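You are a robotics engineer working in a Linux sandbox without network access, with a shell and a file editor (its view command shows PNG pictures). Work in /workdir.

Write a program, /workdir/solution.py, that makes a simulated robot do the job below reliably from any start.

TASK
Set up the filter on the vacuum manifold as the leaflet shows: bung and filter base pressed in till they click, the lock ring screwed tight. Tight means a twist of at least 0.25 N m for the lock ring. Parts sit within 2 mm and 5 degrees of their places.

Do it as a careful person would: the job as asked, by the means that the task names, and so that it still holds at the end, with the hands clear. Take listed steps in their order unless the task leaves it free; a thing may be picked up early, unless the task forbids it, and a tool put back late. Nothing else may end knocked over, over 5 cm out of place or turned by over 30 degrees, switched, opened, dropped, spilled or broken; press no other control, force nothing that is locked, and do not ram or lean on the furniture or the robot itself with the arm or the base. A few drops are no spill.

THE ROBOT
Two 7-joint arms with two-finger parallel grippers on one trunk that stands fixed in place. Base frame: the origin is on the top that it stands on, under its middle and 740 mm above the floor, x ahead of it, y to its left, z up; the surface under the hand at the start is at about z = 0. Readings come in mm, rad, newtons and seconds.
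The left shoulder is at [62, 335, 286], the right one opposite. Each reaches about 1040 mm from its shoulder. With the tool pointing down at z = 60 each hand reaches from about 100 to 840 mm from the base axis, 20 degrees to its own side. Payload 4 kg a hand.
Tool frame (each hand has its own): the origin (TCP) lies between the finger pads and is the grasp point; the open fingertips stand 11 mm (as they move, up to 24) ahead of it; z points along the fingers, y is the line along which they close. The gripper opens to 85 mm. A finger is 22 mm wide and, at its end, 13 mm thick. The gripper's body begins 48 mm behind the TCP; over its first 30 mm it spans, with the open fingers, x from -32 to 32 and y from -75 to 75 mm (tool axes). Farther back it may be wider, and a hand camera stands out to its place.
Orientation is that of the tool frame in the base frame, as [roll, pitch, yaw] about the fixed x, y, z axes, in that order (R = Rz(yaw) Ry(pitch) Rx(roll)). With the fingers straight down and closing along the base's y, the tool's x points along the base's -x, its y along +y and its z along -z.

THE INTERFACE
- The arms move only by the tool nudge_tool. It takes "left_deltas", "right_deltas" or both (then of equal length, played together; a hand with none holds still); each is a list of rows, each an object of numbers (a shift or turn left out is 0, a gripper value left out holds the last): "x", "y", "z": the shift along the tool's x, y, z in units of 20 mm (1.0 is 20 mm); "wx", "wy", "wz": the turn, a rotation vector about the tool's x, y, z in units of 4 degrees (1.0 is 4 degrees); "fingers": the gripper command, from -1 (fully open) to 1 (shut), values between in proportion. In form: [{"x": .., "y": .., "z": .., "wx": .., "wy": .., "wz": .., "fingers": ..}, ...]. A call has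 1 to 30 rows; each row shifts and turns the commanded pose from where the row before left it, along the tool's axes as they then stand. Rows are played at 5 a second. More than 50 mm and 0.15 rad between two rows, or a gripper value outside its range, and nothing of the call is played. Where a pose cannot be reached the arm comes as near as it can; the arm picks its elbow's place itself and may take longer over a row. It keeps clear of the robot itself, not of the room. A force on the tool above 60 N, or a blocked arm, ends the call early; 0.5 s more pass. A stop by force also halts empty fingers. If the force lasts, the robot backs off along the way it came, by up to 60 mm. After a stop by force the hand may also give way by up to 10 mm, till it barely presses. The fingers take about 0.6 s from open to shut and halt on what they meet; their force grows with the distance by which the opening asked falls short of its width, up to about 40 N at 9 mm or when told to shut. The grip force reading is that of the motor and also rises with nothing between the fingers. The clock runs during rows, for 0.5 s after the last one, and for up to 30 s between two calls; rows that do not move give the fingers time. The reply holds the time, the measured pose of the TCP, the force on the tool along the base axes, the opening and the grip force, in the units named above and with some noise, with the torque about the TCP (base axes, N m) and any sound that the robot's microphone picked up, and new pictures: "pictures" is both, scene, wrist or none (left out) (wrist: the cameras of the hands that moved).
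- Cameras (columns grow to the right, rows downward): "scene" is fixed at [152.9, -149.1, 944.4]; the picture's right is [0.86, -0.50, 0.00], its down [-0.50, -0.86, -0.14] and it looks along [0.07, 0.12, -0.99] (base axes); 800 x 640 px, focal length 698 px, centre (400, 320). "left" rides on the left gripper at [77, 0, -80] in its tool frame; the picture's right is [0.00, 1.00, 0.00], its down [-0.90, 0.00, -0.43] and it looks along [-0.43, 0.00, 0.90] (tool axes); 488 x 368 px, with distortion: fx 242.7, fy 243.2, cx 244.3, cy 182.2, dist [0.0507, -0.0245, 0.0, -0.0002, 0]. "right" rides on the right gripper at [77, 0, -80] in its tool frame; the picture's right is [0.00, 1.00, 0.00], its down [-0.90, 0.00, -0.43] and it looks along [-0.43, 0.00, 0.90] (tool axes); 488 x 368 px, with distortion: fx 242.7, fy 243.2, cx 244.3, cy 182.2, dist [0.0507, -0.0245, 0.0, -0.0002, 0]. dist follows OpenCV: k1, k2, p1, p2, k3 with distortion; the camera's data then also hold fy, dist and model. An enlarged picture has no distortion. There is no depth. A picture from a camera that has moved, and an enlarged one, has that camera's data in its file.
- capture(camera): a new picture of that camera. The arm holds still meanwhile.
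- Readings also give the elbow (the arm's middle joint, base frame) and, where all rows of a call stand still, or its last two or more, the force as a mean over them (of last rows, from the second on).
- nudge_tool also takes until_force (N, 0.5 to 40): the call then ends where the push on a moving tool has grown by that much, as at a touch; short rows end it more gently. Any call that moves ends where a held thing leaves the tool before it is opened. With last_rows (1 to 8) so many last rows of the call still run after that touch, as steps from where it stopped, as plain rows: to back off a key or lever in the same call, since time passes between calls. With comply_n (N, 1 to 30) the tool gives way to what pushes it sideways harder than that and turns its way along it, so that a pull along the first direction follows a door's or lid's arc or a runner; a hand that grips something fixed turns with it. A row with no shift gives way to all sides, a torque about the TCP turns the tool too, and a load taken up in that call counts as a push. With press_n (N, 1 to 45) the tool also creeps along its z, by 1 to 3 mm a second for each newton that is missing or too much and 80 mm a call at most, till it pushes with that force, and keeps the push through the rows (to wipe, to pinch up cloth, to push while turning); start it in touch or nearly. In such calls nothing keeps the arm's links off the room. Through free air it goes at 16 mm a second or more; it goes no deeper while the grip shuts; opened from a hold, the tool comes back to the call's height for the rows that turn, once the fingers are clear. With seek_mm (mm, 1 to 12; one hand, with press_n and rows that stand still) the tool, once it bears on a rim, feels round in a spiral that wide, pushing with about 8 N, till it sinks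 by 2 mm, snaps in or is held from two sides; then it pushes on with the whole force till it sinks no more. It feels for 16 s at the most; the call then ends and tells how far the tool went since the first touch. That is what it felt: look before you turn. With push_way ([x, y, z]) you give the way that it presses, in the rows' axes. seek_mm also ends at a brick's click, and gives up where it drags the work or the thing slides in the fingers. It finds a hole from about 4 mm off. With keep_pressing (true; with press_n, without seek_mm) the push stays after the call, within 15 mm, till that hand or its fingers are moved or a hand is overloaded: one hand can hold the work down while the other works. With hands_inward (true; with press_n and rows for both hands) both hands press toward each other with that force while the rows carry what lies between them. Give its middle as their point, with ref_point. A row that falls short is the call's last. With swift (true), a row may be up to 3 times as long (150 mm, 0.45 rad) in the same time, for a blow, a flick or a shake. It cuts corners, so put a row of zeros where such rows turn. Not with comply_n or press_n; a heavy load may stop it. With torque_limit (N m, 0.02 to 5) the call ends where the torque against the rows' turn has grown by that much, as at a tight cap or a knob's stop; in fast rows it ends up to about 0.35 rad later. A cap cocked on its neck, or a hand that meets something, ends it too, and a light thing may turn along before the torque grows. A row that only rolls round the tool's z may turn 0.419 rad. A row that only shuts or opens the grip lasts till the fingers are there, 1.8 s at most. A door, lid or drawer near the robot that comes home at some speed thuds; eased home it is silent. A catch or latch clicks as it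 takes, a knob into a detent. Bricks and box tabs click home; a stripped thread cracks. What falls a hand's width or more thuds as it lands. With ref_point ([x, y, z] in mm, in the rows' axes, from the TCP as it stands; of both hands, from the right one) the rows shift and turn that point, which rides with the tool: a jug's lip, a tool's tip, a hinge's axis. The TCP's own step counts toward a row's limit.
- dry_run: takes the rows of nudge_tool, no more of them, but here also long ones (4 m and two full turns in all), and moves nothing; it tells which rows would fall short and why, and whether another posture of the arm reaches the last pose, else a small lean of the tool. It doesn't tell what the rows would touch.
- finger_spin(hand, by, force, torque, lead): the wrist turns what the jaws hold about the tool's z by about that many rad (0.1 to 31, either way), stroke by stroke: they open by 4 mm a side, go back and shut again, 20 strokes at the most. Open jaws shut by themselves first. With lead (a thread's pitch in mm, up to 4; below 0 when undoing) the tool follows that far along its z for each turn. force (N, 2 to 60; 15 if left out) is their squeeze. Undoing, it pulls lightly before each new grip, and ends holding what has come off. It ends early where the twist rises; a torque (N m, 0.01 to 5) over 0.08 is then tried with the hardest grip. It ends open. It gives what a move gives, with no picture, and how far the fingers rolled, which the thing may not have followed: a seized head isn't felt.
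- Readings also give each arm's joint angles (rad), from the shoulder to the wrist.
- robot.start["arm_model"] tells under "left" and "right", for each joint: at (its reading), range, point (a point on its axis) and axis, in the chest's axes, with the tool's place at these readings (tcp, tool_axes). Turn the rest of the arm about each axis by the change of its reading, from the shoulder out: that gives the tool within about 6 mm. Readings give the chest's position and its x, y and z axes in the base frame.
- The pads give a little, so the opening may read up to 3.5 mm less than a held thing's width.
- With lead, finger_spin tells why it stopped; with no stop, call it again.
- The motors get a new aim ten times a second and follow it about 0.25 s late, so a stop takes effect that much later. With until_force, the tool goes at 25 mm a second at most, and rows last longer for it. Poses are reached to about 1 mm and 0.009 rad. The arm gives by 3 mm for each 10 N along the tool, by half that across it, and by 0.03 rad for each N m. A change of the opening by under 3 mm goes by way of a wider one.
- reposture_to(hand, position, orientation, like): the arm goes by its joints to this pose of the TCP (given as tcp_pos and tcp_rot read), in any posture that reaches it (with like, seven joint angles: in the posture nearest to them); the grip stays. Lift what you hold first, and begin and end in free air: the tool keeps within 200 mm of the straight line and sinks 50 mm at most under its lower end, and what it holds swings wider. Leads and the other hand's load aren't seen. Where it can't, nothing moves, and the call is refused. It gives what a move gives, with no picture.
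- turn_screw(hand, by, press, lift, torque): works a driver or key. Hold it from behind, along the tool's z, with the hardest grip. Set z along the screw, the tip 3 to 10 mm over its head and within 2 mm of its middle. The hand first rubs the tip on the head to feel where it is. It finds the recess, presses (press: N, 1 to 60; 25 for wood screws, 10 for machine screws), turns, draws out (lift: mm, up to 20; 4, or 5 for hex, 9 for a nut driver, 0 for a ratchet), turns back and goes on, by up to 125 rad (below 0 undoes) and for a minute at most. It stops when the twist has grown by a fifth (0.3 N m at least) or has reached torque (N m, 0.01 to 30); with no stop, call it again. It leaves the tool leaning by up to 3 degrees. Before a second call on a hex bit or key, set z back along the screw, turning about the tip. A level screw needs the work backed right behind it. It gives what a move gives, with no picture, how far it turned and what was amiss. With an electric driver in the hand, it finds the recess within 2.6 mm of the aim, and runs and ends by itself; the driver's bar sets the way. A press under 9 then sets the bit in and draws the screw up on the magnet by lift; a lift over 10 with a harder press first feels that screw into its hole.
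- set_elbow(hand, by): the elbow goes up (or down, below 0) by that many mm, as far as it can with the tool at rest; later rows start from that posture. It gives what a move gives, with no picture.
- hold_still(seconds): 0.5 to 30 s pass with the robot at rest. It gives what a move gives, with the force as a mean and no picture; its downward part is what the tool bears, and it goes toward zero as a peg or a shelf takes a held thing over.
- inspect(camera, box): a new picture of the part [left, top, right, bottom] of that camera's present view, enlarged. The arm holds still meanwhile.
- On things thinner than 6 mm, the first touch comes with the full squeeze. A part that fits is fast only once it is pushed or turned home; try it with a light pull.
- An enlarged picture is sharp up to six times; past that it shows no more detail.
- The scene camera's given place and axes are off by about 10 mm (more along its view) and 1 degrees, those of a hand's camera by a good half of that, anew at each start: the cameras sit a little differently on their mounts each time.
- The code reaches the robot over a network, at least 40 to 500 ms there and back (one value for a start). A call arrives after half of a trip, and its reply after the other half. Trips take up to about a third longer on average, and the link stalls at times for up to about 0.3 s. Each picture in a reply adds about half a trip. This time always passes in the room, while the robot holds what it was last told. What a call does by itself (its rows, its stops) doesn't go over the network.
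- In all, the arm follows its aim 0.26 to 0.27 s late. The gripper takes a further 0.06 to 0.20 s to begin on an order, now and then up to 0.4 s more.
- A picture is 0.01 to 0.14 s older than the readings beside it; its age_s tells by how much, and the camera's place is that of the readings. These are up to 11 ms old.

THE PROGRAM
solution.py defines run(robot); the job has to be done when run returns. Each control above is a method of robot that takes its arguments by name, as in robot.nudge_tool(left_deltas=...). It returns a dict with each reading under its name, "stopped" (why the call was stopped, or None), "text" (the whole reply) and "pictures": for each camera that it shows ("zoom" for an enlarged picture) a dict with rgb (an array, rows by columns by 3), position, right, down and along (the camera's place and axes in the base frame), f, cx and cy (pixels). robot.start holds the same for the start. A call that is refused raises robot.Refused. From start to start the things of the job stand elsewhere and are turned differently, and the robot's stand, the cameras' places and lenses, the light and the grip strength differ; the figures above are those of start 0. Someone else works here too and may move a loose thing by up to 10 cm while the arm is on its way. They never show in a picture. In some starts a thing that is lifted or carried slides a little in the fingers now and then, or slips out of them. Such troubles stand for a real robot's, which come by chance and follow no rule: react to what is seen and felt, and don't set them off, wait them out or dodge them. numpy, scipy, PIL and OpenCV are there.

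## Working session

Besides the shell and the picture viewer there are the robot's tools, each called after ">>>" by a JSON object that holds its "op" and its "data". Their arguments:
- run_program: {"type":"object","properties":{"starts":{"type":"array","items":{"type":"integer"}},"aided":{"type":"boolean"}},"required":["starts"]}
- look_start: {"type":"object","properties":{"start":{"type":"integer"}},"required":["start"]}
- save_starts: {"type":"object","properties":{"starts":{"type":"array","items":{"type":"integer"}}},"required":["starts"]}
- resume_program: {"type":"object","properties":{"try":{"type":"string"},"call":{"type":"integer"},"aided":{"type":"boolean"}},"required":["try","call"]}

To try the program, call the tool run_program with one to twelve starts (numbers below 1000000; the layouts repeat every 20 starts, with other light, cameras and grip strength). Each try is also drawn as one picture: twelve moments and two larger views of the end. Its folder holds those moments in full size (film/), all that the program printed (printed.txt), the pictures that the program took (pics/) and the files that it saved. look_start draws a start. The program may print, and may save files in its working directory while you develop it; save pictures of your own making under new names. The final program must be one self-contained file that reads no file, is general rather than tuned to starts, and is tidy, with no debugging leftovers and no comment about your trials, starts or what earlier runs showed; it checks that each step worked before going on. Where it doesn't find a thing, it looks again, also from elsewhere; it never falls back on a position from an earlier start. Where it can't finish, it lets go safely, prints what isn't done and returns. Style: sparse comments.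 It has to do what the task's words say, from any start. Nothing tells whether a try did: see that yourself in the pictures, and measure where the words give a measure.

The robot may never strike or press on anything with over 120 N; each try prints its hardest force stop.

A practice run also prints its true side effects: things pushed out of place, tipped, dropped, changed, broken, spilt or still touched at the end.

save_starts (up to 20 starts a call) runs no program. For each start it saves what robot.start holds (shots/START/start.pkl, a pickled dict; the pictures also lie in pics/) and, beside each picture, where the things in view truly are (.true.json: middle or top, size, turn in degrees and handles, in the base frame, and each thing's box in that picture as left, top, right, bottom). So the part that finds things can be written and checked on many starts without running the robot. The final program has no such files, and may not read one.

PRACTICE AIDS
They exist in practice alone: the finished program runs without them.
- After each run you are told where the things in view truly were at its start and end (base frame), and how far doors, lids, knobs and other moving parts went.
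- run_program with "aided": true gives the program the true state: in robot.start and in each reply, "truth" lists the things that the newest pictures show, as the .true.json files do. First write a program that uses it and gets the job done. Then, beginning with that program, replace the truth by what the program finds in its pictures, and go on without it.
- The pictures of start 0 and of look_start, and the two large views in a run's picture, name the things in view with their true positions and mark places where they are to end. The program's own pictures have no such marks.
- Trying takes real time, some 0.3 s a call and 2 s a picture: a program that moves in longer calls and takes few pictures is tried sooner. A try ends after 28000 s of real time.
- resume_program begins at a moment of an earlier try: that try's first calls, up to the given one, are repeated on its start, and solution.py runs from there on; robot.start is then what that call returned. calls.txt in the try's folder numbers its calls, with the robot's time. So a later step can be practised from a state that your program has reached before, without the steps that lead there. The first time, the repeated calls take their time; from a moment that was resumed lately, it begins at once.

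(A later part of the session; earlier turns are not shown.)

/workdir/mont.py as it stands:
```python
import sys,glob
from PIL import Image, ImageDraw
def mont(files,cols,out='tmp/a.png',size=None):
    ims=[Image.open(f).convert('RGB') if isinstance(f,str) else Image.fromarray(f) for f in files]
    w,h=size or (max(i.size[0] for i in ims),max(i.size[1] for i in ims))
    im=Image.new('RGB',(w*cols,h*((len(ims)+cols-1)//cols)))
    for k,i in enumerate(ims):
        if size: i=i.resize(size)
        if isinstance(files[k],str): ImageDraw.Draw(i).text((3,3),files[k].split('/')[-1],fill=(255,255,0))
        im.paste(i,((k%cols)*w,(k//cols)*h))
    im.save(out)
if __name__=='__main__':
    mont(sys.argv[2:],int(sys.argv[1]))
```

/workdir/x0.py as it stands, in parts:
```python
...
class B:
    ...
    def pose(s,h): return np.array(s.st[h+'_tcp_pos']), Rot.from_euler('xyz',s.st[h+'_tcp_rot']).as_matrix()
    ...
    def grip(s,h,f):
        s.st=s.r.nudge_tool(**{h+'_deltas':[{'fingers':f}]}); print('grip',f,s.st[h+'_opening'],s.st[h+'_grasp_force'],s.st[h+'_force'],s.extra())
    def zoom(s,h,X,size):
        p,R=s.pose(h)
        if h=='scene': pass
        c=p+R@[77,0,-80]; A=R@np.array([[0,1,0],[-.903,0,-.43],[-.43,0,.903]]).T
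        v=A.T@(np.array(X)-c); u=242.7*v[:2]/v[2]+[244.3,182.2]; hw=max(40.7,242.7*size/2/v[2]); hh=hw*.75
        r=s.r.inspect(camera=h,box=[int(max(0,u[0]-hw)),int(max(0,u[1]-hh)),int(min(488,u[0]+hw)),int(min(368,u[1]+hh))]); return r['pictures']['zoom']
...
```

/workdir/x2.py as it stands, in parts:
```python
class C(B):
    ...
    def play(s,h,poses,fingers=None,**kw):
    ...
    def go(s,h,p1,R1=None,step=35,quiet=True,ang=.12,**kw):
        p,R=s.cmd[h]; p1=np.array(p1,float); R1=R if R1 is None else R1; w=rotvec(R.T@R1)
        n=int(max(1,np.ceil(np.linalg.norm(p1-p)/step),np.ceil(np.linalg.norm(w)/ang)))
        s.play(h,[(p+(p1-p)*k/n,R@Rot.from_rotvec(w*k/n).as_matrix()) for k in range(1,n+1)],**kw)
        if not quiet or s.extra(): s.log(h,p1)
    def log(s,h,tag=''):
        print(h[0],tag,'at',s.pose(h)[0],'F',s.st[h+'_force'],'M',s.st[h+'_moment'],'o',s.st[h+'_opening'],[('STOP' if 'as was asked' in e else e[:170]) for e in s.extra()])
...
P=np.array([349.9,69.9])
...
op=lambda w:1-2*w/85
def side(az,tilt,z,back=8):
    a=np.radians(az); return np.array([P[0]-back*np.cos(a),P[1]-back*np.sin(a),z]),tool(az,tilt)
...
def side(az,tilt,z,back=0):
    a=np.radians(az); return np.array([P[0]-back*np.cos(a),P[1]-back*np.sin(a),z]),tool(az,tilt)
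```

```bash
cd /workdir; cut -c1-190 runs/013_start16/printed.txt | head -90; echo; cut -c1-190 runs/014_start16/printed.txt | head -90
```

```text
repo left [330. 450. 350.] dt 3.2 err [-0.4  0.1  0.1] q [-0.41 -0.04  0.01  1.76  0.    1.42  2.78] dq [-0.11  0.   -0.1  -0.   -0.    0.    0.  ] []
repo right [300.  70. 280.] dt 5.0 err [ 0.1 -0.1 -0.1] q [ 1.03  0.4   0.    1.44 -0.    1.3   1.07] dq [-0.03  0.   -0.05 -0.01  0.02  0.01 -0.02] []
grip 1 33.0 21.0 [0.0, 0.3, -0.6] []
r 0 at [349.4  70.   92.3] F [0.9, -0.5, -0.1] M [-0.01, -0.03, -0.02] o 32.8 []
r 1 at [349.5  70.   92.2] F [0.4, -0.4, 0.2] M [-0.02, -0.02, -0.02] o 32.8 []
r 2 at [349.5  70.   92.2] F [-0.4, 0.1, -1.2] M [-0.04, 0.01, -0.01] o 32.8 []
r 3 at [349.7  69.8  91.9] F [0.6, 0.6, 1.3] M [0.02, 0.0, 0.02] o 32.8 []
r 4 at [349.8  69.8  91.8] F [0.4, 0.5, 1.8] M [-0.01, 0.0, -0.01] o 32.8 []
r 5 at [349.8  69.8  91.8] F [-0.2, 0.3, 2.7] M [-0.01, -0.02, 0.02] o 32.8 []
r 6 at [350.2  69.8  90.8] F [-0.4, -0.5, 2.0] M [0.04, 0.06, -0.01] o 32.8 ['heard: snap']
grip -0.3 55.2 0.0 [0.3, -0.5, -0.1] []
grip 1 46.7 20.6 [0.6, 0.0, -0.1] []
r 0 at [349.6  70.1 128.2] F [0.7, 0.3, -0.6] M [0.04, 0.0, 0.02] o 46.7 []
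r 1 at [349.5  70.  127.8] F [-0.3, -0.1, -0.4] M [0.05, 0.01, -0.02] o 46.7 []
r 2 at [349.5  70.  127.4] F [-0.5, -0.9, -1.0] M [-0.01, -0.05, 0.01] o 46.7 []
r 3 at [349.5  70.1 127.3] F [1.1, 0.1, -0.9] M [0.02, -0.02, 0.03] o 46.7 []
r 4 at [349.7  70.2 127.3] F [-0.3, 0.4, 1.3] M [0.01, -0.04, -0.01] o 46.7 []
r 5 at [349.6  70.1 127.3] F [-0.2, 0.4, 1.8] M [-0.01, 0.04, 0.02] o 46.7 []
r 6 at [349.6  70.1 127.2] F [-0.5, -0.1, 2.4] M [-0.02, 0.02, 0.02] o 46.7 []
r 7 at [349.5  70.3 126.3] F [-0.1, 1.2, 2.5] M [0.03, -0.03, -0.01] o 46.7 ['heard: snap']
r [349.9  69.9 126.3] at [349.5  70.3 126.3] F [0.1, -0.3, 0.3] M [-0.01, -0.03, 0.01] o 46.7 []
lateral
r 0 at [349.5  70.3 126.3] F [0.1, 0.4, 0.0] M [-0.04, 0.0, 0.02] o 46.7 []
r 1 at [350.4  70.1 126.5] F [-1.6, 0.8, -2.1] M [0.02, 0.09, 0.03] o 46.7 ['heard: pop']
r [349.9  69.9 126.3] at [350.3  70.2 126.4] F [-1.0, 0.4, -1.1] M [-0.02, 0.05, 0.03] o 46.7 []
press
r 0 at [349.5  70.3 126. ] F [-1.3, -0.8, 0.6] M [-0.02, -0.02, 0.03] o 46.7 []
r 1 at [349.5  70.3 126. ] F [-1.7, -0.7, 4.0] M [0.0, -0.02, -0.02] o 46.7 []
r 2 at [349.5  70.3 126. ] F [-0.1, 0.0, 3.3] M [-0.05, 0.04, 0.01] o 46.7 []
r 3 at [349.5  70.3 126. ] F [-0.3, -1.9, 4.0] M [-0.05, 0.01, 0.02] o 46.7 []
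r 4 at [349.5  70.3 126. ] F [-1.2, -0.8, 5.1] M [-0.07, 0.05, -0.02] o 46.7 []
r 5 at [349.5  70.3 126. ] F [-0.2, 0.0, 5.6] M [-0.07, 0.03, 0.01] o 46.7 []
r 6 at [349.6  70.3 126. ] F [-2.1, 0.6, 7.6] M [-0.08, 0.05, 0.0] o 46.7 []
r 7 at [349.6  70.4 126. ] F [-1.4, -2.8, 9.8] M [-0.11, 0.08, 0.0] o 46.7 []
r 8 at [349.6  70.4 126. ] F [-1.4, -2.1, 10.1] M [-0.08, 0.06, -0.03] o 46.7 []
r 9 at [349.6  70.4 126. ] F [-1.7, -0.9, 11.0] M [-0.1, 0.08, -0.04] o 46.7 []
r 10 at [349.6  70.4 126. ] F [-2.4, -1.4, 13.3] M [-0.14, 0.11, 0.0] o 46.7 []
r 11 at [349.7  70.4 126. ] F [-3.3, -1.9, 15.4] M [-0.14, 0.16, -0.02] o 46.7 []
r [349.9  69.9 126.3] at [349.7  70.4 126. ] F [-1.1, 0.8, 0.8] M [0.01, 0.01, -0.02] o 46.7 []
twist
r 0 at [349.9  70.8 127. ] F [-0.2, -1.0, 0.7] M [0.02, 0.0, -0.03] o 46.7 []
r 1 at [349.9  70.8 126.6] F [-0.1, 0.3, 1.3] M [0.02, -0.02, -0.01] o 46.7 []
r 2 at [349.9  69.9 127. ] F [0.7, 0.5, 1.5] M [0.01, -0.01, 0.01] o 46.7 []
r 3 at [349.8  69.9 127.1] F [0.0, -0.6, 0.0] M [0.01, 0.01, -0.02] o 46.7 []
r 4 at [349.8  69.9 127.1] F [0.2, 0.4, 0.6] M [-0.03, 0.0, 0.01] o 46.7 []
r 5 at [349.9  69.9 127.1] F [0.4, 0.4, -0.4] M [0.01, 0.0, -0.01] o 46.7 []
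r 6 at [349.9  69.9 127.1] F [0.4, 0.4, 0.2] M [-0.01, -0.02, -0.01] o 46.7 []
r 7 at [349.9  69.9 127.1] F [-0.7, 0.4, 0.4] M [0.02, 0.0, -0.01] o 46.7 []
r 8 at [349.9  69.9 127.1] F [0.0, -0.7, 0.5] M [0.02, 0.0, 0.02] o 46.7 []
r 9 at [349.9  70.  127.1] F [0.2, -0.8, 0.1] M [0.01, 0.01, 0.01] o 46.7 []
r 10 at [349.9  70.  127.1] F [0.4, 0.0, -0.2] M [0.0, 0.05, 0.01] o 46.7 []
r 11 at [349.9  70.  127.1] F [0.4, -0.8, 0.1] M [0.04, 0.03, -0.02] o 46.7 []
r 12 at [349.9  69.5 126.9] F [-0.4, 1.4, 2.6] M [0.1, 0.01, -0.01] o 46.7 []
r 13 at [349.8  69.9 127. ] F [-0.4, 2.2, -0.1] M [0.12, -0.02, 0.0] o 46.7 []
r 14 at [349.9  69.9 127. ] F [-0.3, 0.2, 0.4] M [0.06, 0.03, 0.02] o 46.7 []
r 15 at [349.8  69.9 127.1] F [-0.9, -0.5, -0.5] M [0.02, 0.02, 0.01] o 46.7 []
r 16 at [349.8  70.  127.1] F [0.3, 0.3, 0.1] M [-0.04, 0.0, -0.01] o 46.7 []
r 17 at [349.8  70.  127.1] F [0.5, 0.3, 0.2] M [-0.01, 0.02, -0.02] o 46.7 []
r 18 at [349.8  70.  127.1] F [-0.1, 0.5, 0.0] M [-0.01, 0.02, 0.0] o 46.7 []
r 19 at [349.8  70.  127.1] F [0.0, 0.8, 0.3] M [-0.01, -0.02, -0.03] o 46.7 []
r [349.9  69.9 126.3] at [349.8  70.1 127.1] F [-1.3, 0.4, 0.9] M [-0.01, 0.02, 0.0] o 46.7 []
press
r 0 at [349.8  69.7 126.6] F [-0.5, 0.5, 2.2] M [0.04, 0.0, -0.01] o 46.7 []
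r 1 at [349.7  69.9 126.1] F [0.0, 1.0, 3.1] M [0.03, 0.01, -0.01] o 46.7 []
r 2 at [349.8  69.9 126.1] F [-1.0, -0.7, 5.3] M [-0.01, 0.01, 0.02] o 46.7 []
r 3 at [349.8  69.9 126.1] F [-0.3, -0.8, 4.6] M [-0.03, 0.01, -0.01] o 46.7 []
r 4 at [349.8  69.9 126.1] F [-1.2, -0.3, 6.7] M [-0.02, 0.07, 0.01] o 46.7 []
r 5 at [349.8  69.9 126.1] F [-1.5, -1.4, 8.6] M [-0.05, 0.11, 0.01] o 46.7 []
r 6 at [349.8  69.9 126.1] F [-0.5, -1.6, 8.2] M [-0.1, 0.07, -0.01] o 46.7 []
r 7 at [349.8  69.9 126.1] F [-0.8, -1.7, 10.2] M [-0.09, 0.09, -0.01] o 46.7 []
r 8 at [349.8  70.  126.1] F [-1.3, -1.1, 9.4] M [-0.12, 0.1, 0.0] o 46.7 []
r 9 at [349.9  70.  126.1] F [-1.7, -1.2, 11.4] M [-0.06, 0.11, 0.0] o 46.7 []
r 10 at [349.9  70.  126. ] F [-2.5, -2.8, 14.4] M [-0.1, 0.14, -0.03] o 46.7 []
r 11 at [349.9  70.  126. ] F [-2.2, -2.7, 14.0] M [-0.13, 0.1, -0.04] o 46.7 []
r [349.9  69.9 126.3] at [349.8  69.9 126.1] F [1.4, 1.1, -1.1] M [0.08, -0.03, -0.01] o 46.7 []
pull
r 0 at [349.8  69.9 127.3] F [0.0, 0.1, -0.2] M [0.01, 0.01, 0.0] o 46.7 []
r 1 at [349.7  69.9 128.3] F [0.5, 0.3, -0.9] M [0.01, -0.01, 0.02] o 46.7 []
r 2 at [349.8  69.9 128.4] F [0.1, 0.5, -1.6] M [0.0, -0.03, -0.02] o 46.7 []
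r 3 at [349.8  69.9 129.4] F [-0.3, 0.6, -1.7] M [0.01, 0.06, 0.01] o 46.7 []
r 4 at [349.9  69.8 130. ] F [1.0, 0.0, -0.6] M [-0.01, 0.02, 0.01] o 46.7 []
r 5 at [349.8  70.1 130.7] F [-0.6, -0.1, -0.8] M [0.04, -0.01, -0.01] o 46.7 []
r 6 at [349.8  69.8 131.4] F [-0.5, 0.1, -1.0] M [-0.02, 0.01, 0.02] o 46.7 []
r 7 at [349.9  70.  132. ] F [-0.7, -0.7, -2.2] M [0.01, 0.0, 0.01] o 46.7 []
r 8 at [349.8  69.9 132.7] F [0.4, 0.4, -0.6] M [-0.03, 0.01, 0.01] o 46.7 []
r 9 at [349.7  69.9 133.3] F [0.0, 0.0, -0.6] M [0.0, -0.01, 0.0] o 46.7 []
r 10 at [350.   69.9 134.1] F [-0.8, 0.8, -1.2] M [-0.02, 0.0, -0.01] o 46.7 []
r 11 at [349.8  69.8 134.8] F [0.2, 0.8, -1.4] M [0.03, 0.02, 0.04] o 46.7 []
[('sintered filter disc', [312.0, -151.0, 42.0], 0, [38.0, 46.0], -64.0), ('filter funnel', [344.0, 217.0, 43.0], 0, [0.0, 85.0], -66.0), ('rubber bung', [350.0, 69.0, 72.0], 0, [57.0, 87.0]

repo left [330. 450. 350.] dt 3.1 err [-0.4  0.2  0. ] q [-0.41 -0.04  0.01  1.76  0.    1.42  2.78] dq [-0.07 -0.   -0.07  0.   -0.01 -0.    0.01] []
repo right [300.  70. 280.] dt 5.1 err [ 0.1 -0.3 -0.2] q [ 1.03  0.4   0.    1.44 -0.    1.3   1.07] dq [-0.04  0.   -0.07 -0.    0.03  0.   -0.02] []
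grip 1 33.0 21.3 [0.2, -0.1, 0.0] []
r   press at [350.1  69.7  90.7] F [1.0, -0.3, 3.7] M [0.01, 0.03, 0.01] o 32.8 ['heard: snap']
r   pressed at [350.1  69.7  90.7] F [0.6, 0.9, -2.2] M [0.05, -0.04, -0.02] o 32.8 []
twist
r 0 at [350.1  69.7  90.7] F [1.0, 0.6, -3.4] M [0.0, -0.01, -0.02] o 32.8 []
r 1 at [350.1  69.7  90.7] F [0.5, 0.4, -2.6] M [-0.02, 0.03, 0.05] o 32.8 []
r 2 at [350.1  69.7  90.7] F [-0.1, -0.1, -2.6] M [0.02, -0.01, 0.04] o 32.8 []
r 3 at [350.1  69.7  90.7] F [-0.1, -0.2, -3.4] M [0.01, -0.01, 0.03] o 32.8 []
r 4 at [350.1  69.7  90.7] F [-1.1, 0.4, -2.9] M [0.02, 0.02, 0.07] o 32.8 []
r 5 at [350.1  69.7  90.7] F [0.8, 1.0, -2.3] M [0.0, 0.0, 0.04] o 32.8 []
r 6 at [350.1  69.7  90.7] F [-0.3, -0.6, -2.3] M [-0.01, -0.04, 0.04] o 32.8 []
r 7 at [350.1  69.7  90.7] F [0.2, 0.7, -3.9] M [0.0, 0.03, 0.03] o 32.8 []
r 8 at [350.1  69.7  90.7] F [0.5, -0.4, -3.5] M [0.01, 0.02, 0.07] o 32.8 []
r 9 at [350.1  69.7  90.7] F [0.9, 0.1, -2.7] M [0.02, 0.0, 0.03] o 32.8 []
r 10 at [350.1  69.7  90.7] F [0.8, -0.5, 0.6] M [-0.01, -0.01, 0.01] o 32.8 []
r 11 at [350.1  69.7  90.7] F [-0.7, -0.4, -0.3] M [-0.01, -0.01, 0.06] o 32.8 []
r [349.9  69.9  90.7] at [350.   69.7  90.7] F [0.4, -0.8, 1.0] M [0.0, -0.04, -0.06] o 32.8 []
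up 0
r [349.9  69.9  90.7] at [350.   69.7  90.7] F [0.5, -0.2, 0.5] M [0.01, -0.02, -0.02] o 32.8 []
r   pressed at [350.   69.7  90.7] F [-0.4, -0.2, -1.0] M [0.02, -0.05, -0.04] o 32.8 []
up 1.5
r [349.9  69.9  92.2] at [350.   69.7  90.7] F [0.6, 1.0, -5.0] M [0.0, -0.03, -0.01] o 32.8 []
r   pressed at [350.   69.7  90.7] F [2.6, 0.3, 0.6] M [-0.01, -0.04, -0.01] o 32.8 []
up 3
r [349.9  69.9  93.7] at [350.   69.7  90.7] F [1.7, 0.6, -5.0] M [0.06, -0.08, -0.05] o 32.8 []
r   pressed at [350.   69.7  90.7] F [0.7, 0.1, -2.2] M [0.03, -0.02, -0.05] o 32.8 []
up 5
r [349.9  69.9  95.7] at [349.8  70.   96.6] F [0.1, 0.7, -0.5] M [0.02, 0.01, 0.0] o 32.8 ['heard: pop']
r   press at [350.1  69.7  90.6] F [0.3, 0.6, 3.2] M [-0.01, 0.04, 0.01] o 32.8 ['heard: snap']
r   pressed at [350.1  69.7  90.6] F [-0.2, 0.6, 1.0] M [0.02, 0.04, 0.03] o 32.8 []
up 8
r [349.9  69.9  98.7] at [350.   69.2  99.6] F [0.1, -0.7, -1.0] M [-0.02, 0.0, -0.04] o 32.8 ['heard: pop']
r   press at [350.3  69.7  90.7] F [-1.0, 0.0, 2.8] M [-0.01, 0.0, -0.04] o 32.8 ['heard: snap']
r   pressed at [350.3  69.7  90.7] F [1.1, 0.5, 0.9] M [0.0, 0.0, 0.02] o 32.8 []
grip -0.3 55.0 0.1 [1.4, -0.3, -0.4] []
grip 1 47.0 20.8 [-0.8, 0.6, 0.4] []
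r [349.9  69.9 260. ] at [350.2  69.6 259.8] F [0.2, 0.4, 0.7] M [-0.03, 0.02, 0.02] o 0.1 ['heard: thud', 'stopped in row 4 (right hand): the held thing left the tool; the commanded pose is
r   pressed at [349.5  70.2 118.4] F [-0.1, 0.2, -0.5] M [-0.01, -0.03, 0.01] o 0.1 []
twist
r 0 at [349.5  70.3 118.3] F [0.1, -0.8, -0.1] M [-0.02, -0.01, 0.02] o 0.1 []
r 1 at [349.5  70.3 118.3] F [-0.7, 0.3, 0.3] M [0.0, 0.03, 0.02] o 0.1 []
r 2 at [349.5  70.3 118.3] F [-0.1, 0.4, 0.1] M [-0.03, 0.0, 0.0] o 0.1 []
r 3 at [349.5  70.3 118.3] F [-1.1, -0.1, 0.3] M [0.0, 0.03, 0.01] o 0.1 []
r 4 at [349.5  70.3 118.3] F [0.7, 0.1, 0.2] M [-0.03, 0.0, 0.0] o 0.1 []
r 5 at [349.5  70.3 118.3] F [0.2, 0.1, 0.4] M [0.0, -0.04, -0.03] o 0.1 []
r 6 at [349.5  70.3 118.3] F [0.3, -0.1, 0.4] M [-0.01, 0.0, 0.01] o 0.1 []
r 7 at [349.5  70.3 118.2] F [-0.6, -0.4, -0.2] M [-0.04, -0.02, 0.0] o 0.1 []
r 8 at [349.5  70.4 118.2] F [0.0, 0.0, -0.3] M [-0.03, 0.03, 0.02] o 0.1 []
r 9 at [349.6  70.4 118.2] F [0.1, -0.7, 0.3] M [0.0, -0.03, 0.02] o 0.1 []
r 10 at [349.6  70.3 118.2] F [0.3, 0.4, 0.9] M [0.0, 0.0, 0.0] o 0.1 []
r 11 at [349.6  70.3 118.2] F [-0.4, -0.1, 0.7] M [0.01, 0.04, 0.0] o 0.1 []
r [349.9  69.9 118.4] at [350.2  69.3 118.2] F [0.1, -0.4, -0.4] M [0.01, 0.02, 0.03] o 0.1 []
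pull
r 0 at [350.3  69.6 119.3] F [-0.2, -0.5, 0.5] M [0.01, -0.01, 0.01] o 0.1 []
r 2 at [349.2  69.3 120.3] F [0.3, -0.2, -0.5] M [-0.01, 0.0, 0.03] o 0.1 []
r 4 at [349.4  70.3 121.4] F [-0.5, 0.3, -0.4] M [-0.01, 0.01, -0.04] o 0.1 []
r 6 at [349.6  70.6 123.1] F [-0.8, -0.6, 0.7] M [-0.02, 0.0, 0.01] o 0.1 []
r 8 at [349.4  70.5 125.2] F [-0.1, 0.1, 0.2] M [0.01, 0.02, 0.0] o 0.1 []
r 10 at [349.5  70.4 125.9] F [0.4, -0.6, -0.4] M [0.0, -0.01, -0.03] o 0.1 []
[('sintered filter disc', [312.0, -151.0, 42.0], 0, [38.0, 46.0], -64.0), ('filter funnel', [344.0, 217.0, 43.0], 0, [0.0, 85.0], -66.0), ('rubber bung', [350.0, 70.0, 63.0], 0, [48.0, 78.0]
```

```bash
cd /workdir; cat > e1.py <<'EOF'
def hear(b): return [l for l in b.st['text'].split('\n') if l.startswith('heard')]
def tosnap(b,h,step=.7,n=24,f=9):
    for k in range(n):
        p,R=b.cmd[h]; b.play(h,[(p+[0,0,-step],R)]*3)
        if hear(b) or b.st[h+'_mean force'][2]>1: b.log(h,'   press')
        if hear(b) or b.st[h+'_mean force'][2]>f: break
def zs(b,h):
    r=b.r.capture(camera=h); print('   ',[(t['name'][-6:],t['centre'],t['tilt']) for t in r['truth'] if t['name'] in('filter base','rubber bung')])
def run(robot):
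    b=C(robot); h='right'; g='left'; b.cmd[g]=side(-95,78,93)
    b.grip(g,op(66)); b.go(g,*side(-95,78,93,50),step=10); b.go(g,*side(-95,82,73,50),step=10,fingers=op(50)); b.log(g,'out')
    b.zoom(g,[P[0],P[1],70],90)
    b.go(g,*side(-95,82,73,4),step=4,until_force=4); b.log(g,'in'); b.zoom(g,[P[0],P[1],70],90)
    b.grip(g,1); b.log(g,'grip'); b.zoom(g,[P[0],P[1],70],90)
    tosnap(b,g,1,20,25); zs(b,g)
    p,R=b.cmd[g]; b.go(g,[p[0],p[1],b.pose(g)[0][2]]); b.log(g,'relax')
    b.grip(g,op(50)); b.go(g,*side(-95,82,73,50),step=10); b.go(g,*side(-95,78,93,50),step=10,fingers=op(66)); b.go(g,*side(-95,78,93),step=10); b.grip(g,1)
    for k in range(8):
        p,R=b.cmd[g]; b.play(g,[(p+[0,0,.8],R)]*3); b.log(g,'pull')
    zs(b,g)
EOF
cat x0.py x1.py x2.py e1.py > solution.py
```

```text
(no output)
```

>>> {"op": "resume_program", "data": {"try": "026_start36", "call": 205, "aided": true}}

```text
start 36: the program ran to its end; ended at 421 s after 44 calls; force stops 0; side effects: mf holder is still touched; picture: runs/029_start36/film.png
truly, at the start (base frame, mm): sintered filter disc middle [312.0, -151.0, 42.0], turned -64.0 degrees; filter funnel middle [344.0, 217.0, 43.0], turned -66.0 degrees; rubber bung middle [208.0, 183.0, 15.0], turned -78.0 degrees; filter base middle [246.0, 10.0, 36.0], turned -27.0 degrees; lock ring middle [428.0, 13.0, 11.0], turned 68.0 degrees; filter parts stand middle [343.0, -136.0, 19.0], turned -64.0 degrees; clear case cover middle [422.0, 465.0, 52.0], turned -90.0 degrees; test vial middle [295.0, 420.0, 31.0], turned -90.0 degrees; filter leaflet middle [588.0, 73.0, 133.0], turned -91.0 degrees; black vial cap middle [235.0, 420.0, 7.0], turned -90.0 degrees; test vial middle [295.0, 490.0,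 31.0], turned -90.0 degrees; black vial cap middle [235.0, 490.0, 7.0], turned -90.0 degrees; test vial middle [295.0, 560.0, 31.0], turned -90.0 degrees
truly, at the end (base frame, mm): sintered filter disc middle [350.0, 69.0, 132.0], turned -63.0 degrees; filter funnel middle [350.0, 69.0, 174.0], turned -65.0 degrees; rubber bung middle [350.0, 70.0, 69.0], turned -76.0 degrees; filter base middle [350.0, 70.0, 96.0], turned -26.0 degrees; lock ring middle [350.0, 70.0, 131.0], turned 61.0 degrees; filter parts stand middle [343.0, -136.0, 19.0], turned -64.0 degrees; filter leaflet middle [588.0, 73.0, 133.0], turned -91.0 degrees; test vial middle [295.0, 420.0, 31.0], turned -90.0 degrees; black vial cap middle [235.0, 420.0, 7.0], turned -90.0 degrees; clear case cover middle [427.0, 459.0, 52.0], turned -92.0 degrees; test vial middle [295.0, 490.0, 31.0], turned -90.0 degrees; black vial cap middle [235.0, 490.0, 7.0], turned -90.0 degrees
ax at [351.7  81.3  84.2] F [-0.3, 0.5, -2.3] M [0.01, 0.01, 0.01] o 46.7 28.4 ['the left wrist leant on something, up to 46 N', 'hardest press of base, trunk or arm so far: 71 N', 'stops so far: 3']
grip -0.17647058823529416 50.9 0.0 [-0.6, 0.1, 0.4] ['the left wrist leant on something, up to 6 N', 'hardest press of base, trunk or arm so far: 71 N', 'stops so far: 3']
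l [354.26 119.71  73.  ] at [353.7 113.3  96. ] F [0.3, -0.9, -0.1] M [-0.03, 0.0, 0.02] o 50.9 0.1 ['the left forearm leant on something, up to 50 N', 'hardest press of base, trunk or arm so far: 71 N', 'stops so far: 4', 'stopped in row 5 (left hand): the arm was blocked (forearm on something outside); the commanded pose is now the measured one']
l [354.26 119.71  93.  ] at [353.7 119.6  93.2] F [0.4, 0.4, -0.7] M [0.01, -0.02, -0.02] o 66.8 0.1 ['hardest press of base, trunk or arm so far: 71 N', 'stops so far: 4']
l [349.9  69.9  93. ] at [349.4  69.8  92.7] F [-0.5, -0.5, -0.1] M [0.0, 0.02, 0.0] o 66.3 0.1 ['hardest press of base, trunk or arm so far: 71 N', 'stops so far: 4']
grip 1 46.5 28.9 [1.4, -0.2, 2.7] ['hardest press of base, trunk or arm so far: 71 N', 'stops so far: 4']
l pull at [349.5  70.   93.4] F [0.43, -0.23, -2.33] M [-0.02, 0.02, 0.0] o 46.5 28.4 ['hardest press of base, trunk or arm so far: 71 N', 'stops so far: 4']
l pull at [349.6  69.6  94.3] F [1.0, 1.48, -0.23] M [0.06, -0.03, 0.02] o 46.5 29.4 ['hardest press of base, trunk or arm so far: 71 N', 'stops so far: 4']
l pull at [349.4  69.9  94.5] F [2.26, 0.15, -2.5] M [0.05, -0.05, -0.04] o 46.5 28.8 ['hardest press of base, trunk or arm so far: 71 N', 'stops so far: 4']
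l pull at [349.7  69.6  95.6] F [1.31, 1.66, -3.81] M [0.07, -0.05, 0.02] o 46.5 28.6 ['hardest press of base, trunk or arm so far: 71 N', 'stops so far: 4']
l pull at [349.7  69.3  96.6] F [1.17, 1.31, -2.97] M [0.05, 0.0, -0.02] o 46.5 28.6 ['hardest press of base, trunk or arm so far: 71 N', 'stops so far: 4']
l pull at [349.7  69.7  97.2] F [0.16, 0.32, -2.83] M [0.0, 0.0, 0.0] o 46.5 29.1 ['hardest press of base, trunk or arm so far: 71 N', 'stops so far: 4']
l pull at [349.6  69.8  98.8] F [0.0, 0.1, -2.29] M [0.01, 0.02, 0.01] o 46.5 28.4 ['hardest press of base, trunk or arm so far: 71 N', 'stops so far: 4']
l pull at [349.7  69.7  98.8] F [0.14, 0.23, -2.18] M [-0.01, 0.0, 0.0] o 46.5 29.3 ['hardest press of base, trunk or arm so far: 71 N', 'stops so far: 4']
    [('r bung', [350.0, 70.0, 69.0], 0), ('r base', [350.0, 70.0, 96.0], 0)]
```

```bash
cd /workdir; cut -c1-260 runs/029_start36/printed.txt | head -30; ls runs/029_start36/pics | tail; python3 mont.py 2 $(ls runs/029_start36/pics/*zoom.png | tail -3)
```

```text
grip -0.5529411764705883 66.2 0.1 [1.1, 0.3, -0.1] []
l [354.26 119.71  73.  ] at [354.8 120.7  86.4] F [0.1, -0.6, -0.5] M [0.01, 0.01, 0.01] o 50.0 0.0 ['the left wrist leant on something, up to 59 N', 'hardest press of base, trunk or arm so far: 58 N', 'stops so far: 1', 'stopped in row 2 (left hand): the arm 
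l out at [354.8 120.7  86.4] F [0.1, -0.6, -0.5] M [0.01, 0.01, 0.01] o 50.0 0.0 ['the left wrist leant on something, up to 59 N', 'hardest press of base, trunk or arm so far: 58 N', 'stops so far: 1', 'stopped in row 2 (left hand): the arm was blocked (hand o
l [350.25  73.88  73.  ] at [353.2  81.   84.3] F [0.3, -0.3, 0.7] M [0.04, -0.02, 0.0] o 50.0 0.0 ['the left wrist leant on something, up to 67 N', 'hardest press of base, trunk or arm so far: 66 N', 'stops so far: 2', 'stopped in row 13 (left hand): the arm 
l in at [353.2  81.   84.3] F [0.3, -0.3, 0.7] M [0.04, -0.02, 0.0] o 50.0 0.0 ['the left wrist leant on something, up to 67 N', 'hardest press of base, trunk or arm so far: 66 N', 'stops so far: 2', 'stopped in row 13 (left hand): the arm was blocked (hand on
grip 1 46.7 28.9 [-1.8, 1.0, -0.2] ['the left wrist leant on something, up to 16 N', 'hardest press of base, trunk or arm so far: 66 N', 'stops so far: 2']
l grip at [352.1  81.3  84.9] F [-1.82, 1.32, 0.34] M [0.04, 0.02, -0.03] o 46.7 28.9 ['the left wrist leant on something, up to 16 N', 'hardest press of base, trunk or arm so far: 66 N', 'stops so far: 2']
l    press at [352.1  81.3  84.1] F [-0.63, 0.6, 2.4] M [-0.07, -0.09, 0.02] o 46.7 29.0 ['the left wrist leant on something, up to 19 N', 'hardest press of base, trunk or arm so far: 66 N', 'stops so far: 2']
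l    press at [352.1  81.3  84. ] F [-0.66, 0.98, 3.7] M [-0.09, -0.04, 0.0] o 46.7 29.1 ['the left wrist leant on something, up to 8 N', 'hardest press of base, trunk or arm so far: 66 N', 'stops so far: 2']
l    press at [352.1  81.3  84. ] F [-0.66, 0.41, 4.51] M [-0.11, -0.05, -0.01] o 46.7 28.6 ['the left wrist leant on something, up to 15 N', 'hardest press of base, trunk or arm so far: 66 N', 'stops so far: 2']
l    press at [352.   81.3  84. ] F [-0.05, 0.65, 4.22] M [-0.05, -0.06, 0.05] o 46.7 28.3 ['the left wrist leant on something, up to 21 N', 'hardest press of base, trunk or arm so far: 66 N', 'stops so far: 2']
l    press at [352.   81.4  83.9] F [0.08, -0.55, 4.25] M [-0.09, -0.04, -0.04] o 46.7 28.9 ['the left wrist leant on something, up to 36 N', 'hardest press of base, trunk or arm so far: 66 N', 'stops so far: 2']
l    press at [352.   81.4  83.9] F [0.43, -1.39, 5.37] M [-0.07, -0.06, 0.03] o 46.7 29.2 ['the left wrist leant on something, up to 38 N', 'hardest press of base, trunk or arm so far: 66 N', 'stops so far: 2']
l    press at [352.   81.4  83.9] F [-2.02, 0.18, 7.4] M [-0.1, 0.0, -0.01] o 46.7 28.7 ['the left wrist leant on something, up to 39 N', 'hardest press of base, trunk or arm so far: 66 N', 'stops so far: 2']
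l    press at [352.   81.4  83.9] F [-1.76, 1.0, 8.55] M [-0.03, 0.1, -0.02] o 46.7 28.8 ['the left wrist leant on something, up to 40 N', 'hardest press of base, trunk or arm so far: 66 N', 'stops so far: 2']
l    press at [352.   81.4  83.9] F [0.5, -2.24, 8.0] M [-0.06, 0.07, 0.07] o 46.7 29.0 ['the left wrist leant on something, up to 53 N', 'hardest press of base, trunk or arm so far: 66 N', 'stops so far: 2']
l    press at [352.   81.4  83.9] F [-0.74, -0.01, 9.53] M [-0.07, 0.09, 0.01] o 46.7 28.0 ['the left wrist leant on something, up to 55 N', 'hardest press of base, trunk or arm so far: 66 N', 'stops so far: 2']
l    press at [352.   81.4  83.9] F [-0.69, -0.96, 9.94] M [-0.09, 0.13, 0.0] o 46.7 28.8 ['the left wrist leant on something, up to 62 N', 'hardest press of base, trunk or arm so far: 66 N', 'stops so far: 2']
l    press at [352.   81.4  83.9] F [-0.11, -0.96, 10.62] M [-0.11, 0.17, 0.0] o 46.7 28.2 ['the left wrist leant on something, up to 68 N', 'hardest press of base, trunk or arm so far: 68 N', 'stops so far: 2']
l    press at [351.8  81.4  84. ] F [1.26, -0.48, 9.86] M [0.02, -0.01, 0.0] o 46.7 29.2 ['the left wrist leant on something, up to 71 N', 'hardest press of base, trunk or arm so far: 71 N', 'stops so far: 3', 'stopped in row 3 (left hand): the arm was blocked
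l    press at [350.8  81.8  84.4] F [-0.99, 0.17, 2.22] M [-0.02, 0.09, 0.01] o 46.7 28.4 ['the left wrist leant on something, up to 46 N', 'hardest press of base, trunk or arm so far: 71 N', 'stops so far: 3']
    [('r bung', [350.0, 70.0, 63.0], 1), ('r base', [349.0, 70.0, 90.0], 1)]
l [351.8  81.4  84.4] at [351.7  81.3  84.2] F [-0.3, 0.5, -2.3] M [0.01, 0.01, 0.01] o 46.7 28.4 ['the left wrist leant on something, up to 46 N', 'hardest press of base, trunk or arm so far: 71 N', 'stops so far: 3']
l relax at [351.7  81.3  84.2] F [-0.3, 0.5, -2.3] M [0.01, 0.01, 0.01] o 46.7 28.4 ['the left wrist leant on something, up to 46 N', 'hardest press of base, trunk or arm so far: 71 N', 'stops so far: 3']
grip -0.17647058823529416 50.9 0.0 [-0.6, 0.1, 0.4] ['the left wrist leant on something, up to 6 N', 'hardest press of base, trunk or arm so far: 71 N', 'stops so far: 3']
l [354.26 119.71  73.  ] at [353.7 113.3  96. ] F [0.3, -0.9, -0.1] M [-0.03, 0.0, 0.02] o 50.9 0.1 ['the left forearm leant on something, up to 50 N', 'hardest press of base, trunk or arm so far: 71 N', 'stops so far: 4', 'stopped in row 5 (left hand): the ar
l [354.26 119.71  93.  ] at [353.7 119.6  93.2] F [0.4, 0.4, -0.7] M [0.01, -0.02, -0.02] o 66.8 0.1 ['hardest press of base, trunk or arm so far: 71 N', 'stops so far: 4']
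l [349.9  69.9  93. ] at [349.4  69.8  92.7] F [-0.5, -0.5, -0.1] M [0.0, 0.02, 0.0] o 66.3 0.1 ['hardest press of base, trunk or arm so far: 71 N', 'stops so far: 4']
grip 1 46.5 28.9 [1.4, -0.2, 2.7] ['hardest press of base, trunk or arm so far: 71 N', 'stops so far: 4']
l pull at [349.5  70.   93.4] F [0.43, -0.23, -2.33] M [-0.02, 0.02, 0.0] o 46.5 28.4 ['hardest press of base, trunk or arm so far: 71 N', 'stops so far: 4']
258_zoom.json
258_zoom.png
260_zoom.json
260_zoom.png
262_zoom.json
262_zoom.png
284_left.json
284_left.png
300_left.json
300_left.png
```

View /workdir/runs/029_start36/film.png

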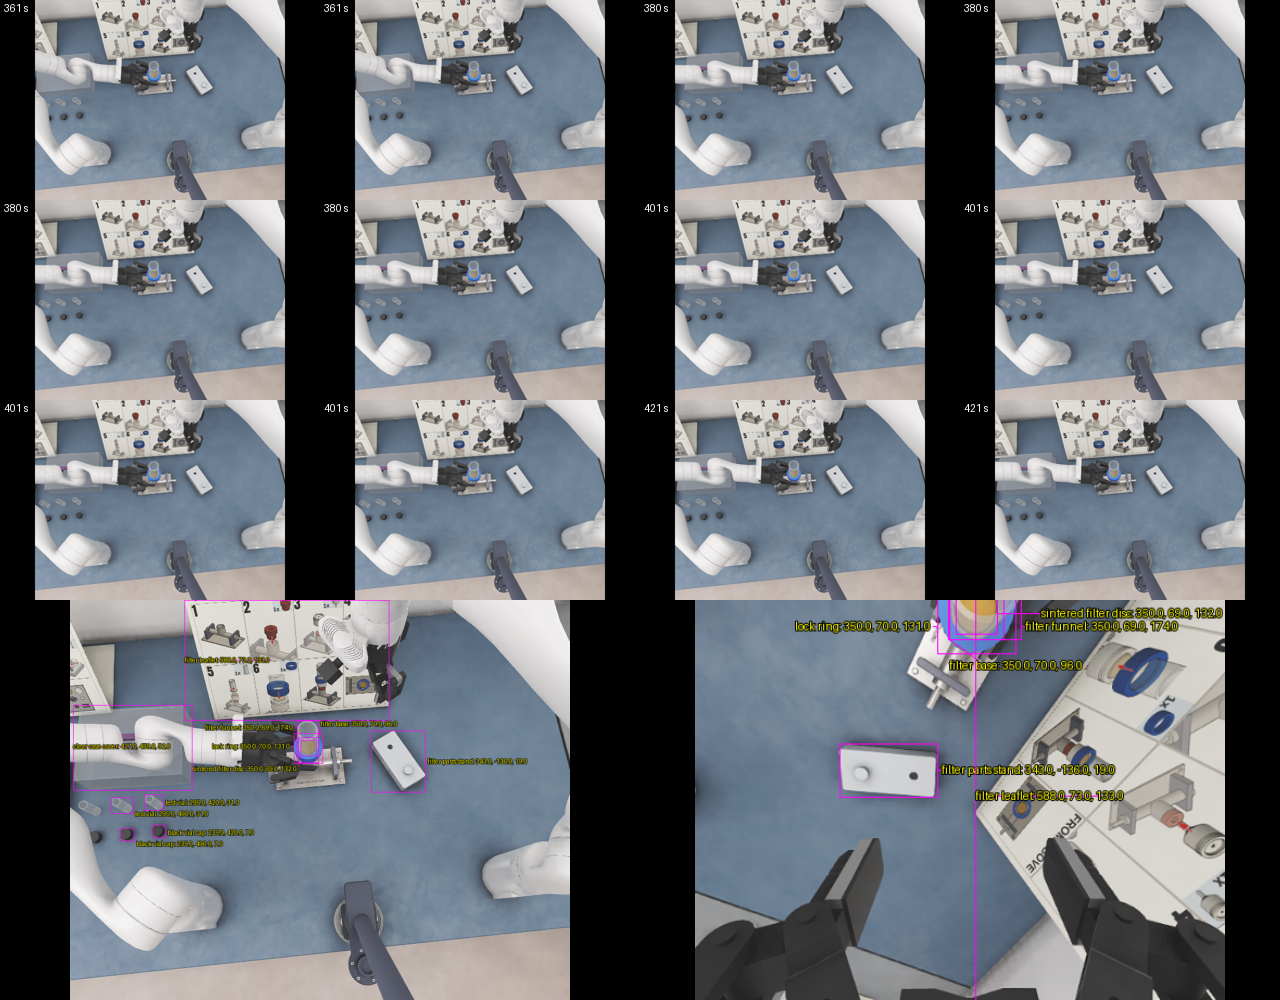

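```bash
cd /workdir; cat > e1.py <<'EOF'
def hear(b): return [l for l in b.st['text'].split('\n') if l.startswith('heard')]
def tosnap(b,h,step=.7,n=24,f=9):
    for k in range(n):
        p,R=b.cmd[h]; b.play(h,[(p+[0,0,-step],R)]*3)
        if hear(b) or b.st[h+'_mean force'][2]>1: b.log(h,'   press')
        if hear(b) or b.st[h+'_mean force'][2]>f or b.st['stopped']: break
def zs(b,h):
    r=b.r.capture(camera=h); print('   ',[(t['name'][-6:],t['centre'],t['tilt']) for t in r['truth'] if t['name'] in('filter base','rubber bung')])
def run(robot):
    b=C(robot); h='right'; g='left'; b.cmd[g]=side(-95,78,93); b.log(h,'start')
    b.grip(g,op(66)); b.go(g,*side(-95,78,115,70),step=10); b.go(g,*side(-95,40,260,150))
    b.go(h,*side(120,60,200,80),fingers=op(50)); b.go(h,*side(120,80,85,65)); b.log(h,'out')
    b.zoom(h,[P[0],P[1],70],90)
    b.go(h,*side(120,80,75,45),step=4,until_force=4); b.log(h,'in')
    b.go(h,*side(120,80,74,12),step=4,until_force=4); b.log(h,'in'); b.zoom(h,[P[0],P[1],70],90)
    b.grip(h,1); b.log(h,'grip'); b.zoom(h,[P[0],P[1],70],90)
    tosnap(b,h,1,20,25); zs(b,h)
    p,R=b.cmd[h]; b.go(h,[p[0],p[1],b.pose(h)[0][2]]); b.log(h,'relax')
    b.grip(h,op(50)); b.go(h,*side(120,80,75,50),step=10); b.go(h,*side(120,78,93,50),step=10,fingers=op(66)); b.go(h,*side(120,78,93),step=10); b.grip(h,1)
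    for k in range(8):
        p,R=b.cmd[h]; b.play(h,[(p+[0,0,.8],R)]*3); b.log(h,'pull')
    zs(b,h)
EOF
cat x0.py x1.py x2.py e1.py > solution.py
```

```text
(no output)
```

>>> {"op": "resume_program", "data": {"try": "026_start36", "call": 205, "aided": true}}

```text
start 36: the program ran to its end; ended at 421 s after 42 calls; force stops 0; side effects: mf holder is still touched; picture: runs/030_start36/film.png
truly, at the start (base frame, mm): sintered filter disc middle [312.0, -151.0, 42.0], turned -64.0 degrees; filter funnel middle [344.0, 217.0, 43.0], turned -66.0 degrees; rubber bung middle [208.0, 183.0, 15.0], turned -78.0 degrees; filter base middle [246.0, 10.0, 36.0], turned -27.0 degrees; lock ring middle [428.0, 13.0, 11.0], turned 68.0 degrees; filter parts stand middle [343.0, -136.0, 19.0], turned -64.0 degrees; clear case cover middle [422.0, 465.0, 52.0], turned -90.0 degrees; test vial middle [295.0, 420.0, 31.0], turned -90.0 degrees; filter leaflet middle [588.0, 73.0, 133.0], turned -91.0 degrees; black vial cap middle [235.0, 420.0, 7.0], turned -90.0 degrees; test vial middle [295.0, 490.0, 31.0], turned -90.0 degrees; black vial cap middle [235.0, 490.0, 7.0], turned -90.0 degrees; test vial middle [295.0, 560.0, 31.0], turned -90.0 degrees
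truly, at the end (base frame, mm): sintered filter disc middle [349.0, 69.0, 133.0], turned -66.0 degrees; filter funnel middle [349.0, 68.0, 175.0], turned -69.0 degrees; rubber bung middle [350.0, 69.0, 70.0], turned -80.0 degrees; filter base middle [350.0, 69.0, 97.0], turned -29.0 degrees; lock ring middle [350.0, 69.0, 132.0], turned 57.0 degrees; filter parts stand middle [343.0, -136.0, 19.0], turned -64.0 degrees; filter leaflet middle [588.0, 73.0, 133.0], turned -91.0 degrees; test vial middle [295.0, 420.0, 31.0], turned -90.0 degrees; clear case cover middle [422.0, 465.0, 52.0], turned -90.0 degrees; black vial cap middle [235.0, 420.0, 7.0], turned -90.0 degrees; test vial middle [295.0, 490.0, 31.0], turned -90.0 degrees; black vial cap middle [235.0, 490.0, 7.0], turned -90.0 degrees; test vial middle [295.0, 560.0, 31.0], turned -90.0 degrees; black vial cap middle [235.0, 560.0, 7.0], turned -90.0 degrees
.13, 0.05, 0.62] M [-0.23, 0.33, 0.09] o 33.5 29.1 []
r    press at [356.5  58.7  76.2] F [-0.33, -0.17, 2.15] M [-0.15, 0.3, 0.19] o 33.5 28.7 []
r    press at [356.4  58.9  76. ] F [-0.58, -0.51, 5.05] M [0.32, -0.35, -0.56] o 33.5 28.8 []
r    press at [356.3  59.   75.8] F [-1.01, -1.06, 6.91] M [-0.16, 0.4, 0.54] o 33.5 29.3 []
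r    press at [356.3  59.   75.4] F [-0.52, 0.45, 8.12] M [0.03, 0.1, 0.28] o 33.5 29.2 []
r    press at [356.2  59.1  75.2] F [-0.53, 0.19, 9.78] M [0.02, 0.08, 0.24] o 33.5 29.0 []
r    press at [356.1  59.3  75. ] F [-0.31, 0.37, 10.21] M [0.4, -0.31, -0.5] o 33.5 28.7 []
r    press at [356.1  59.6  75. ] F [-0.51, -0.31, 11.58] M [0.04, 0.11, 0.28] o 33.5 29.2 []
r    press at [356.1  59.7  74.8] F [-0.72, -0.51, 13.72] M [0.38, -0.21, -0.45] o 33.5 28.7 []
r    press at [356.   59.8  74.6] F [-0.13, 1.18, 15.18] M [0.08, 0.13, 0.19] o 33.5 29.1 []
r    press at [356.   59.8  74.3] F [-1.95, 0.49, 17.54] M [0.12, 0.22, 0.23] o 33.5 28.9 []
r    press at [356.   59.8  74.1] F [-1.96, 0.18, 19.46] M [0.09, 0.22, 0.23] o 33.5 28.9 []
r    press at [355.9  59.9  73.9] F [-0.44, 0.37, 19.87] M [-0.07, 0.4, 0.44] o 33.5 29.4 []
r    press at [355.9  60.   73.8] F [-2.41, -0.19, 21.53] M [0.12, 0.22, 0.25] o 33.5 29.0 []
r    press at [355.7  59.9  73.5] F [-2.43, -0.98, 23.5] M [0.0, 0.44, -0.03] o 33.5 28.8 []
r    press at [355.7  59.9  73.3] F [-1.87, -3.59, 25.65] M [-0.09, 0.46, 0.28] o 33.5 29.3 []
    [('r bung', [350.0, 70.0, 64.0], 0), ('r base', [350.0, 70.0, 91.0], 0)]
r relax at [355.5  60.1  73.4] F [0.5, 2.4, 0.2] M [0.12, 0.0, 0.39] o 33.5 28.6 []
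grip -0.17647058823529416 50.6 0.0 [-0.2, -0.2, 0.2] []
grip 1 46.4 28.9 [1.0, 0.2, -0.2] []
r pull at [349.7  69.7  94.4] F [-0.27, -0.09, -0.35] M [0.01, -0.04, 0.01] o 46.4 29.1 []
r pull at [349.6  69.7  95. ] F [-0.01, -0.05, -2.13] M [0.04, 0.0, -0.01] o 46.4 28.2 []
r pull at [349.6  69.8  97.2] F [0.11, 0.08, -2.16] M [0.01, -0.01, 0.02] o 46.4 28.9 []
r pull at [349.6  69.7  97.1] F [-0.42, 0.13, -2.72] M [-0.01, -0.03, -0.04] o 46.4 28.6 []
r pull at [349.5  69.7  98.4] F [0.32, 0.68, -2.8] M [-0.02, 0.0, -0.01] o 46.4 28.6 []
r pull at [349.5  69.4  98.9] F [1.07, 2.52, -3.77] M [0.07, -0.03, -0.01] o 46.4 28.7 []
r pull at [349.6  69.5  99.5] F [0.22, 0.57, -2.87] M [0.01, 0.0, 0.0] o 46.4 29.0 []
r pull at [349.6  69.3  99.9] F [0.87, 2.7, -3.55] M [0.06, -0.03, 0.03] o 46.4 28.4 []
    [('r bung', [350.0, 69.0, 70.0], 0), ('r base', [350.0, 69.0, 97.0], 0)]
```

```bash
cd /workdir; cut -c1-220 runs/030_start36/printed.txt | head -50; python3 mont.py 3 $(ls runs/030_start36/pics/*zoom.png | tail -3)
```

```text
r start at [400.6 -38.3 297.2] F [0.3, 0.0, 0.7] M [-0.01, 0.0, 0.01] o 75.6 0.1 ['taken']
grip -0.5529411764705883 66.2 0.1 [1.1, 0.3, -0.1] []
r out at [381.4  13.9  87.7] F [-0.6, -0.3, 0.1] M [-0.01, -0.01, 0.01] o 50.8 0.0 []
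r in at [373.5  30.9  77. ] F [-0.3, -0.1, -0.4] M [-0.01, 0.02, -0.01] o 50.8 0.1 []
r in at [356.1  58.8  76.1] F [-0.6, 0.3, 0.7] M [-0.03, 0.01, -0.03] o 50.8 0.1 []
grip 1 33.5 29.1 [0.2, 0.0, 0.7] []
r grip at [356.6  58.6  76.3] F [-0.13, 0.05, 0.62] M [-0.23, 0.33, 0.09] o 33.5 29.1 []
r    press at [356.5  58.7  76.2] F [-0.33, -0.17, 2.15] M [-0.15, 0.3, 0.19] o 33.5 28.7 []
r    press at [356.4  58.9  76. ] F [-0.58, -0.51, 5.05] M [0.32, -0.35, -0.56] o 33.5 28.8 []
r    press at [356.3  59.   75.8] F [-1.01, -1.06, 6.91] M [-0.16, 0.4, 0.54] o 33.5 29.3 []
r    press at [356.3  59.   75.4] F [-0.52, 0.45, 8.12] M [0.03, 0.1, 0.28] o 33.5 29.2 []
r    press at [356.2  59.1  75.2] F [-0.53, 0.19, 9.78] M [0.02, 0.08, 0.24] o 33.5 29.0 []
r    press at [356.1  59.3  75. ] F [-0.31, 0.37, 10.21] M [0.4, -0.31, -0.5] o 33.5 28.7 []
r    press at [356.1  59.6  75. ] F [-0.51, -0.31, 11.58] M [0.04, 0.11, 0.28] o 33.5 29.2 []
r    press at [356.1  59.7  74.8] F [-0.72, -0.51, 13.72] M [0.38, -0.21, -0.45] o 33.5 28.7 []
r    press at [356.   59.8  74.6] F [-0.13, 1.18, 15.18] M [0.08, 0.13, 0.19] o 33.5 29.1 []
r    press at [356.   59.8  74.3] F [-1.95, 0.49, 17.54] M [0.12, 0.22, 0.23] o 33.5 28.9 []
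r    press at [356.   59.8  74.1] F [-1.96, 0.18, 19.46] M [0.09, 0.22, 0.23] o 33.5 28.9 []
r    press at [355.9  59.9  73.9] F [-0.44, 0.37, 19.87] M [-0.07, 0.4, 0.44] o 33.5 29.4 []
r    press at [355.9  60.   73.8] F [-2.41, -0.19, 21.53] M [0.12, 0.22, 0.25] o 33.5 29.0 []
r    press at [355.7  59.9  73.5] F [-2.43, -0.98, 23.5] M [0.0, 0.44, -0.03] o 33.5 28.8 []
r    press at [355.7  59.9  73.3] F [-1.87, -3.59, 25.65] M [-0.09, 0.46, 0.28] o 33.5 29.3 []
    [('r bung', [350.0, 70.0, 64.0], 0), ('r base', [350.0, 70.0, 91.0], 0)]
r relax at [355.5  60.1  73.4] F [0.5, 2.4, 0.2] M [0.12, 0.0, 0.39] o 33.5 28.6 []
grip -0.17647058823529416 50.6 0.0 [-0.2, -0.2, 0.2] []
grip 1 46.4 28.9 [1.0, 0.2, -0.2] []
r pull at [349.7  69.7  94.4] F [-0.27, -0.09, -0.35] M [0.01, -0.04, 0.01] o 46.4 29.1 []
r pull at [349.6  69.7  95. ] F [-0.01, -0.05, -2.13] M [0.04, 0.0, -0.01] o 46.4 28.2 []
r pull at [349.6  69.8  97.2] F [0.11, 0.08, -2.16] M [0.01, -0.01, 0.02] o 46.4 28.9 []
r pull at [349.6  69.7  97.1] F [-0.42, 0.13, -2.72] M [-0.01, -0.03, -0.04] o 46.4 28.6 []
r pull at [349.5  69.7  98.4] F [0.32, 0.68, -2.8] M [-0.02, 0.0, -0.01] o 46.4 28.6 []
r pull at [349.5  69.4  98.9] F [1.07, 2.52, -3.77] M [0.07, -0.03, -0.01] o 46.4 28.7 []
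r pull at [349.6  69.5  99.5] F [0.22, 0.57, -2.87] M [0.01, 0.0, 0.0] o 46.4 29.0 []
r pull at [349.6  69.3  99.9] F [0.87, 2.7, -3.55] M [0.06, -0.03, 0.03] o 46.4 28.4 []
    [('r bung', [350.0, 69.0, 70.0], 0), ('r base', [350.0, 69.0, 97.0], 0)]
```

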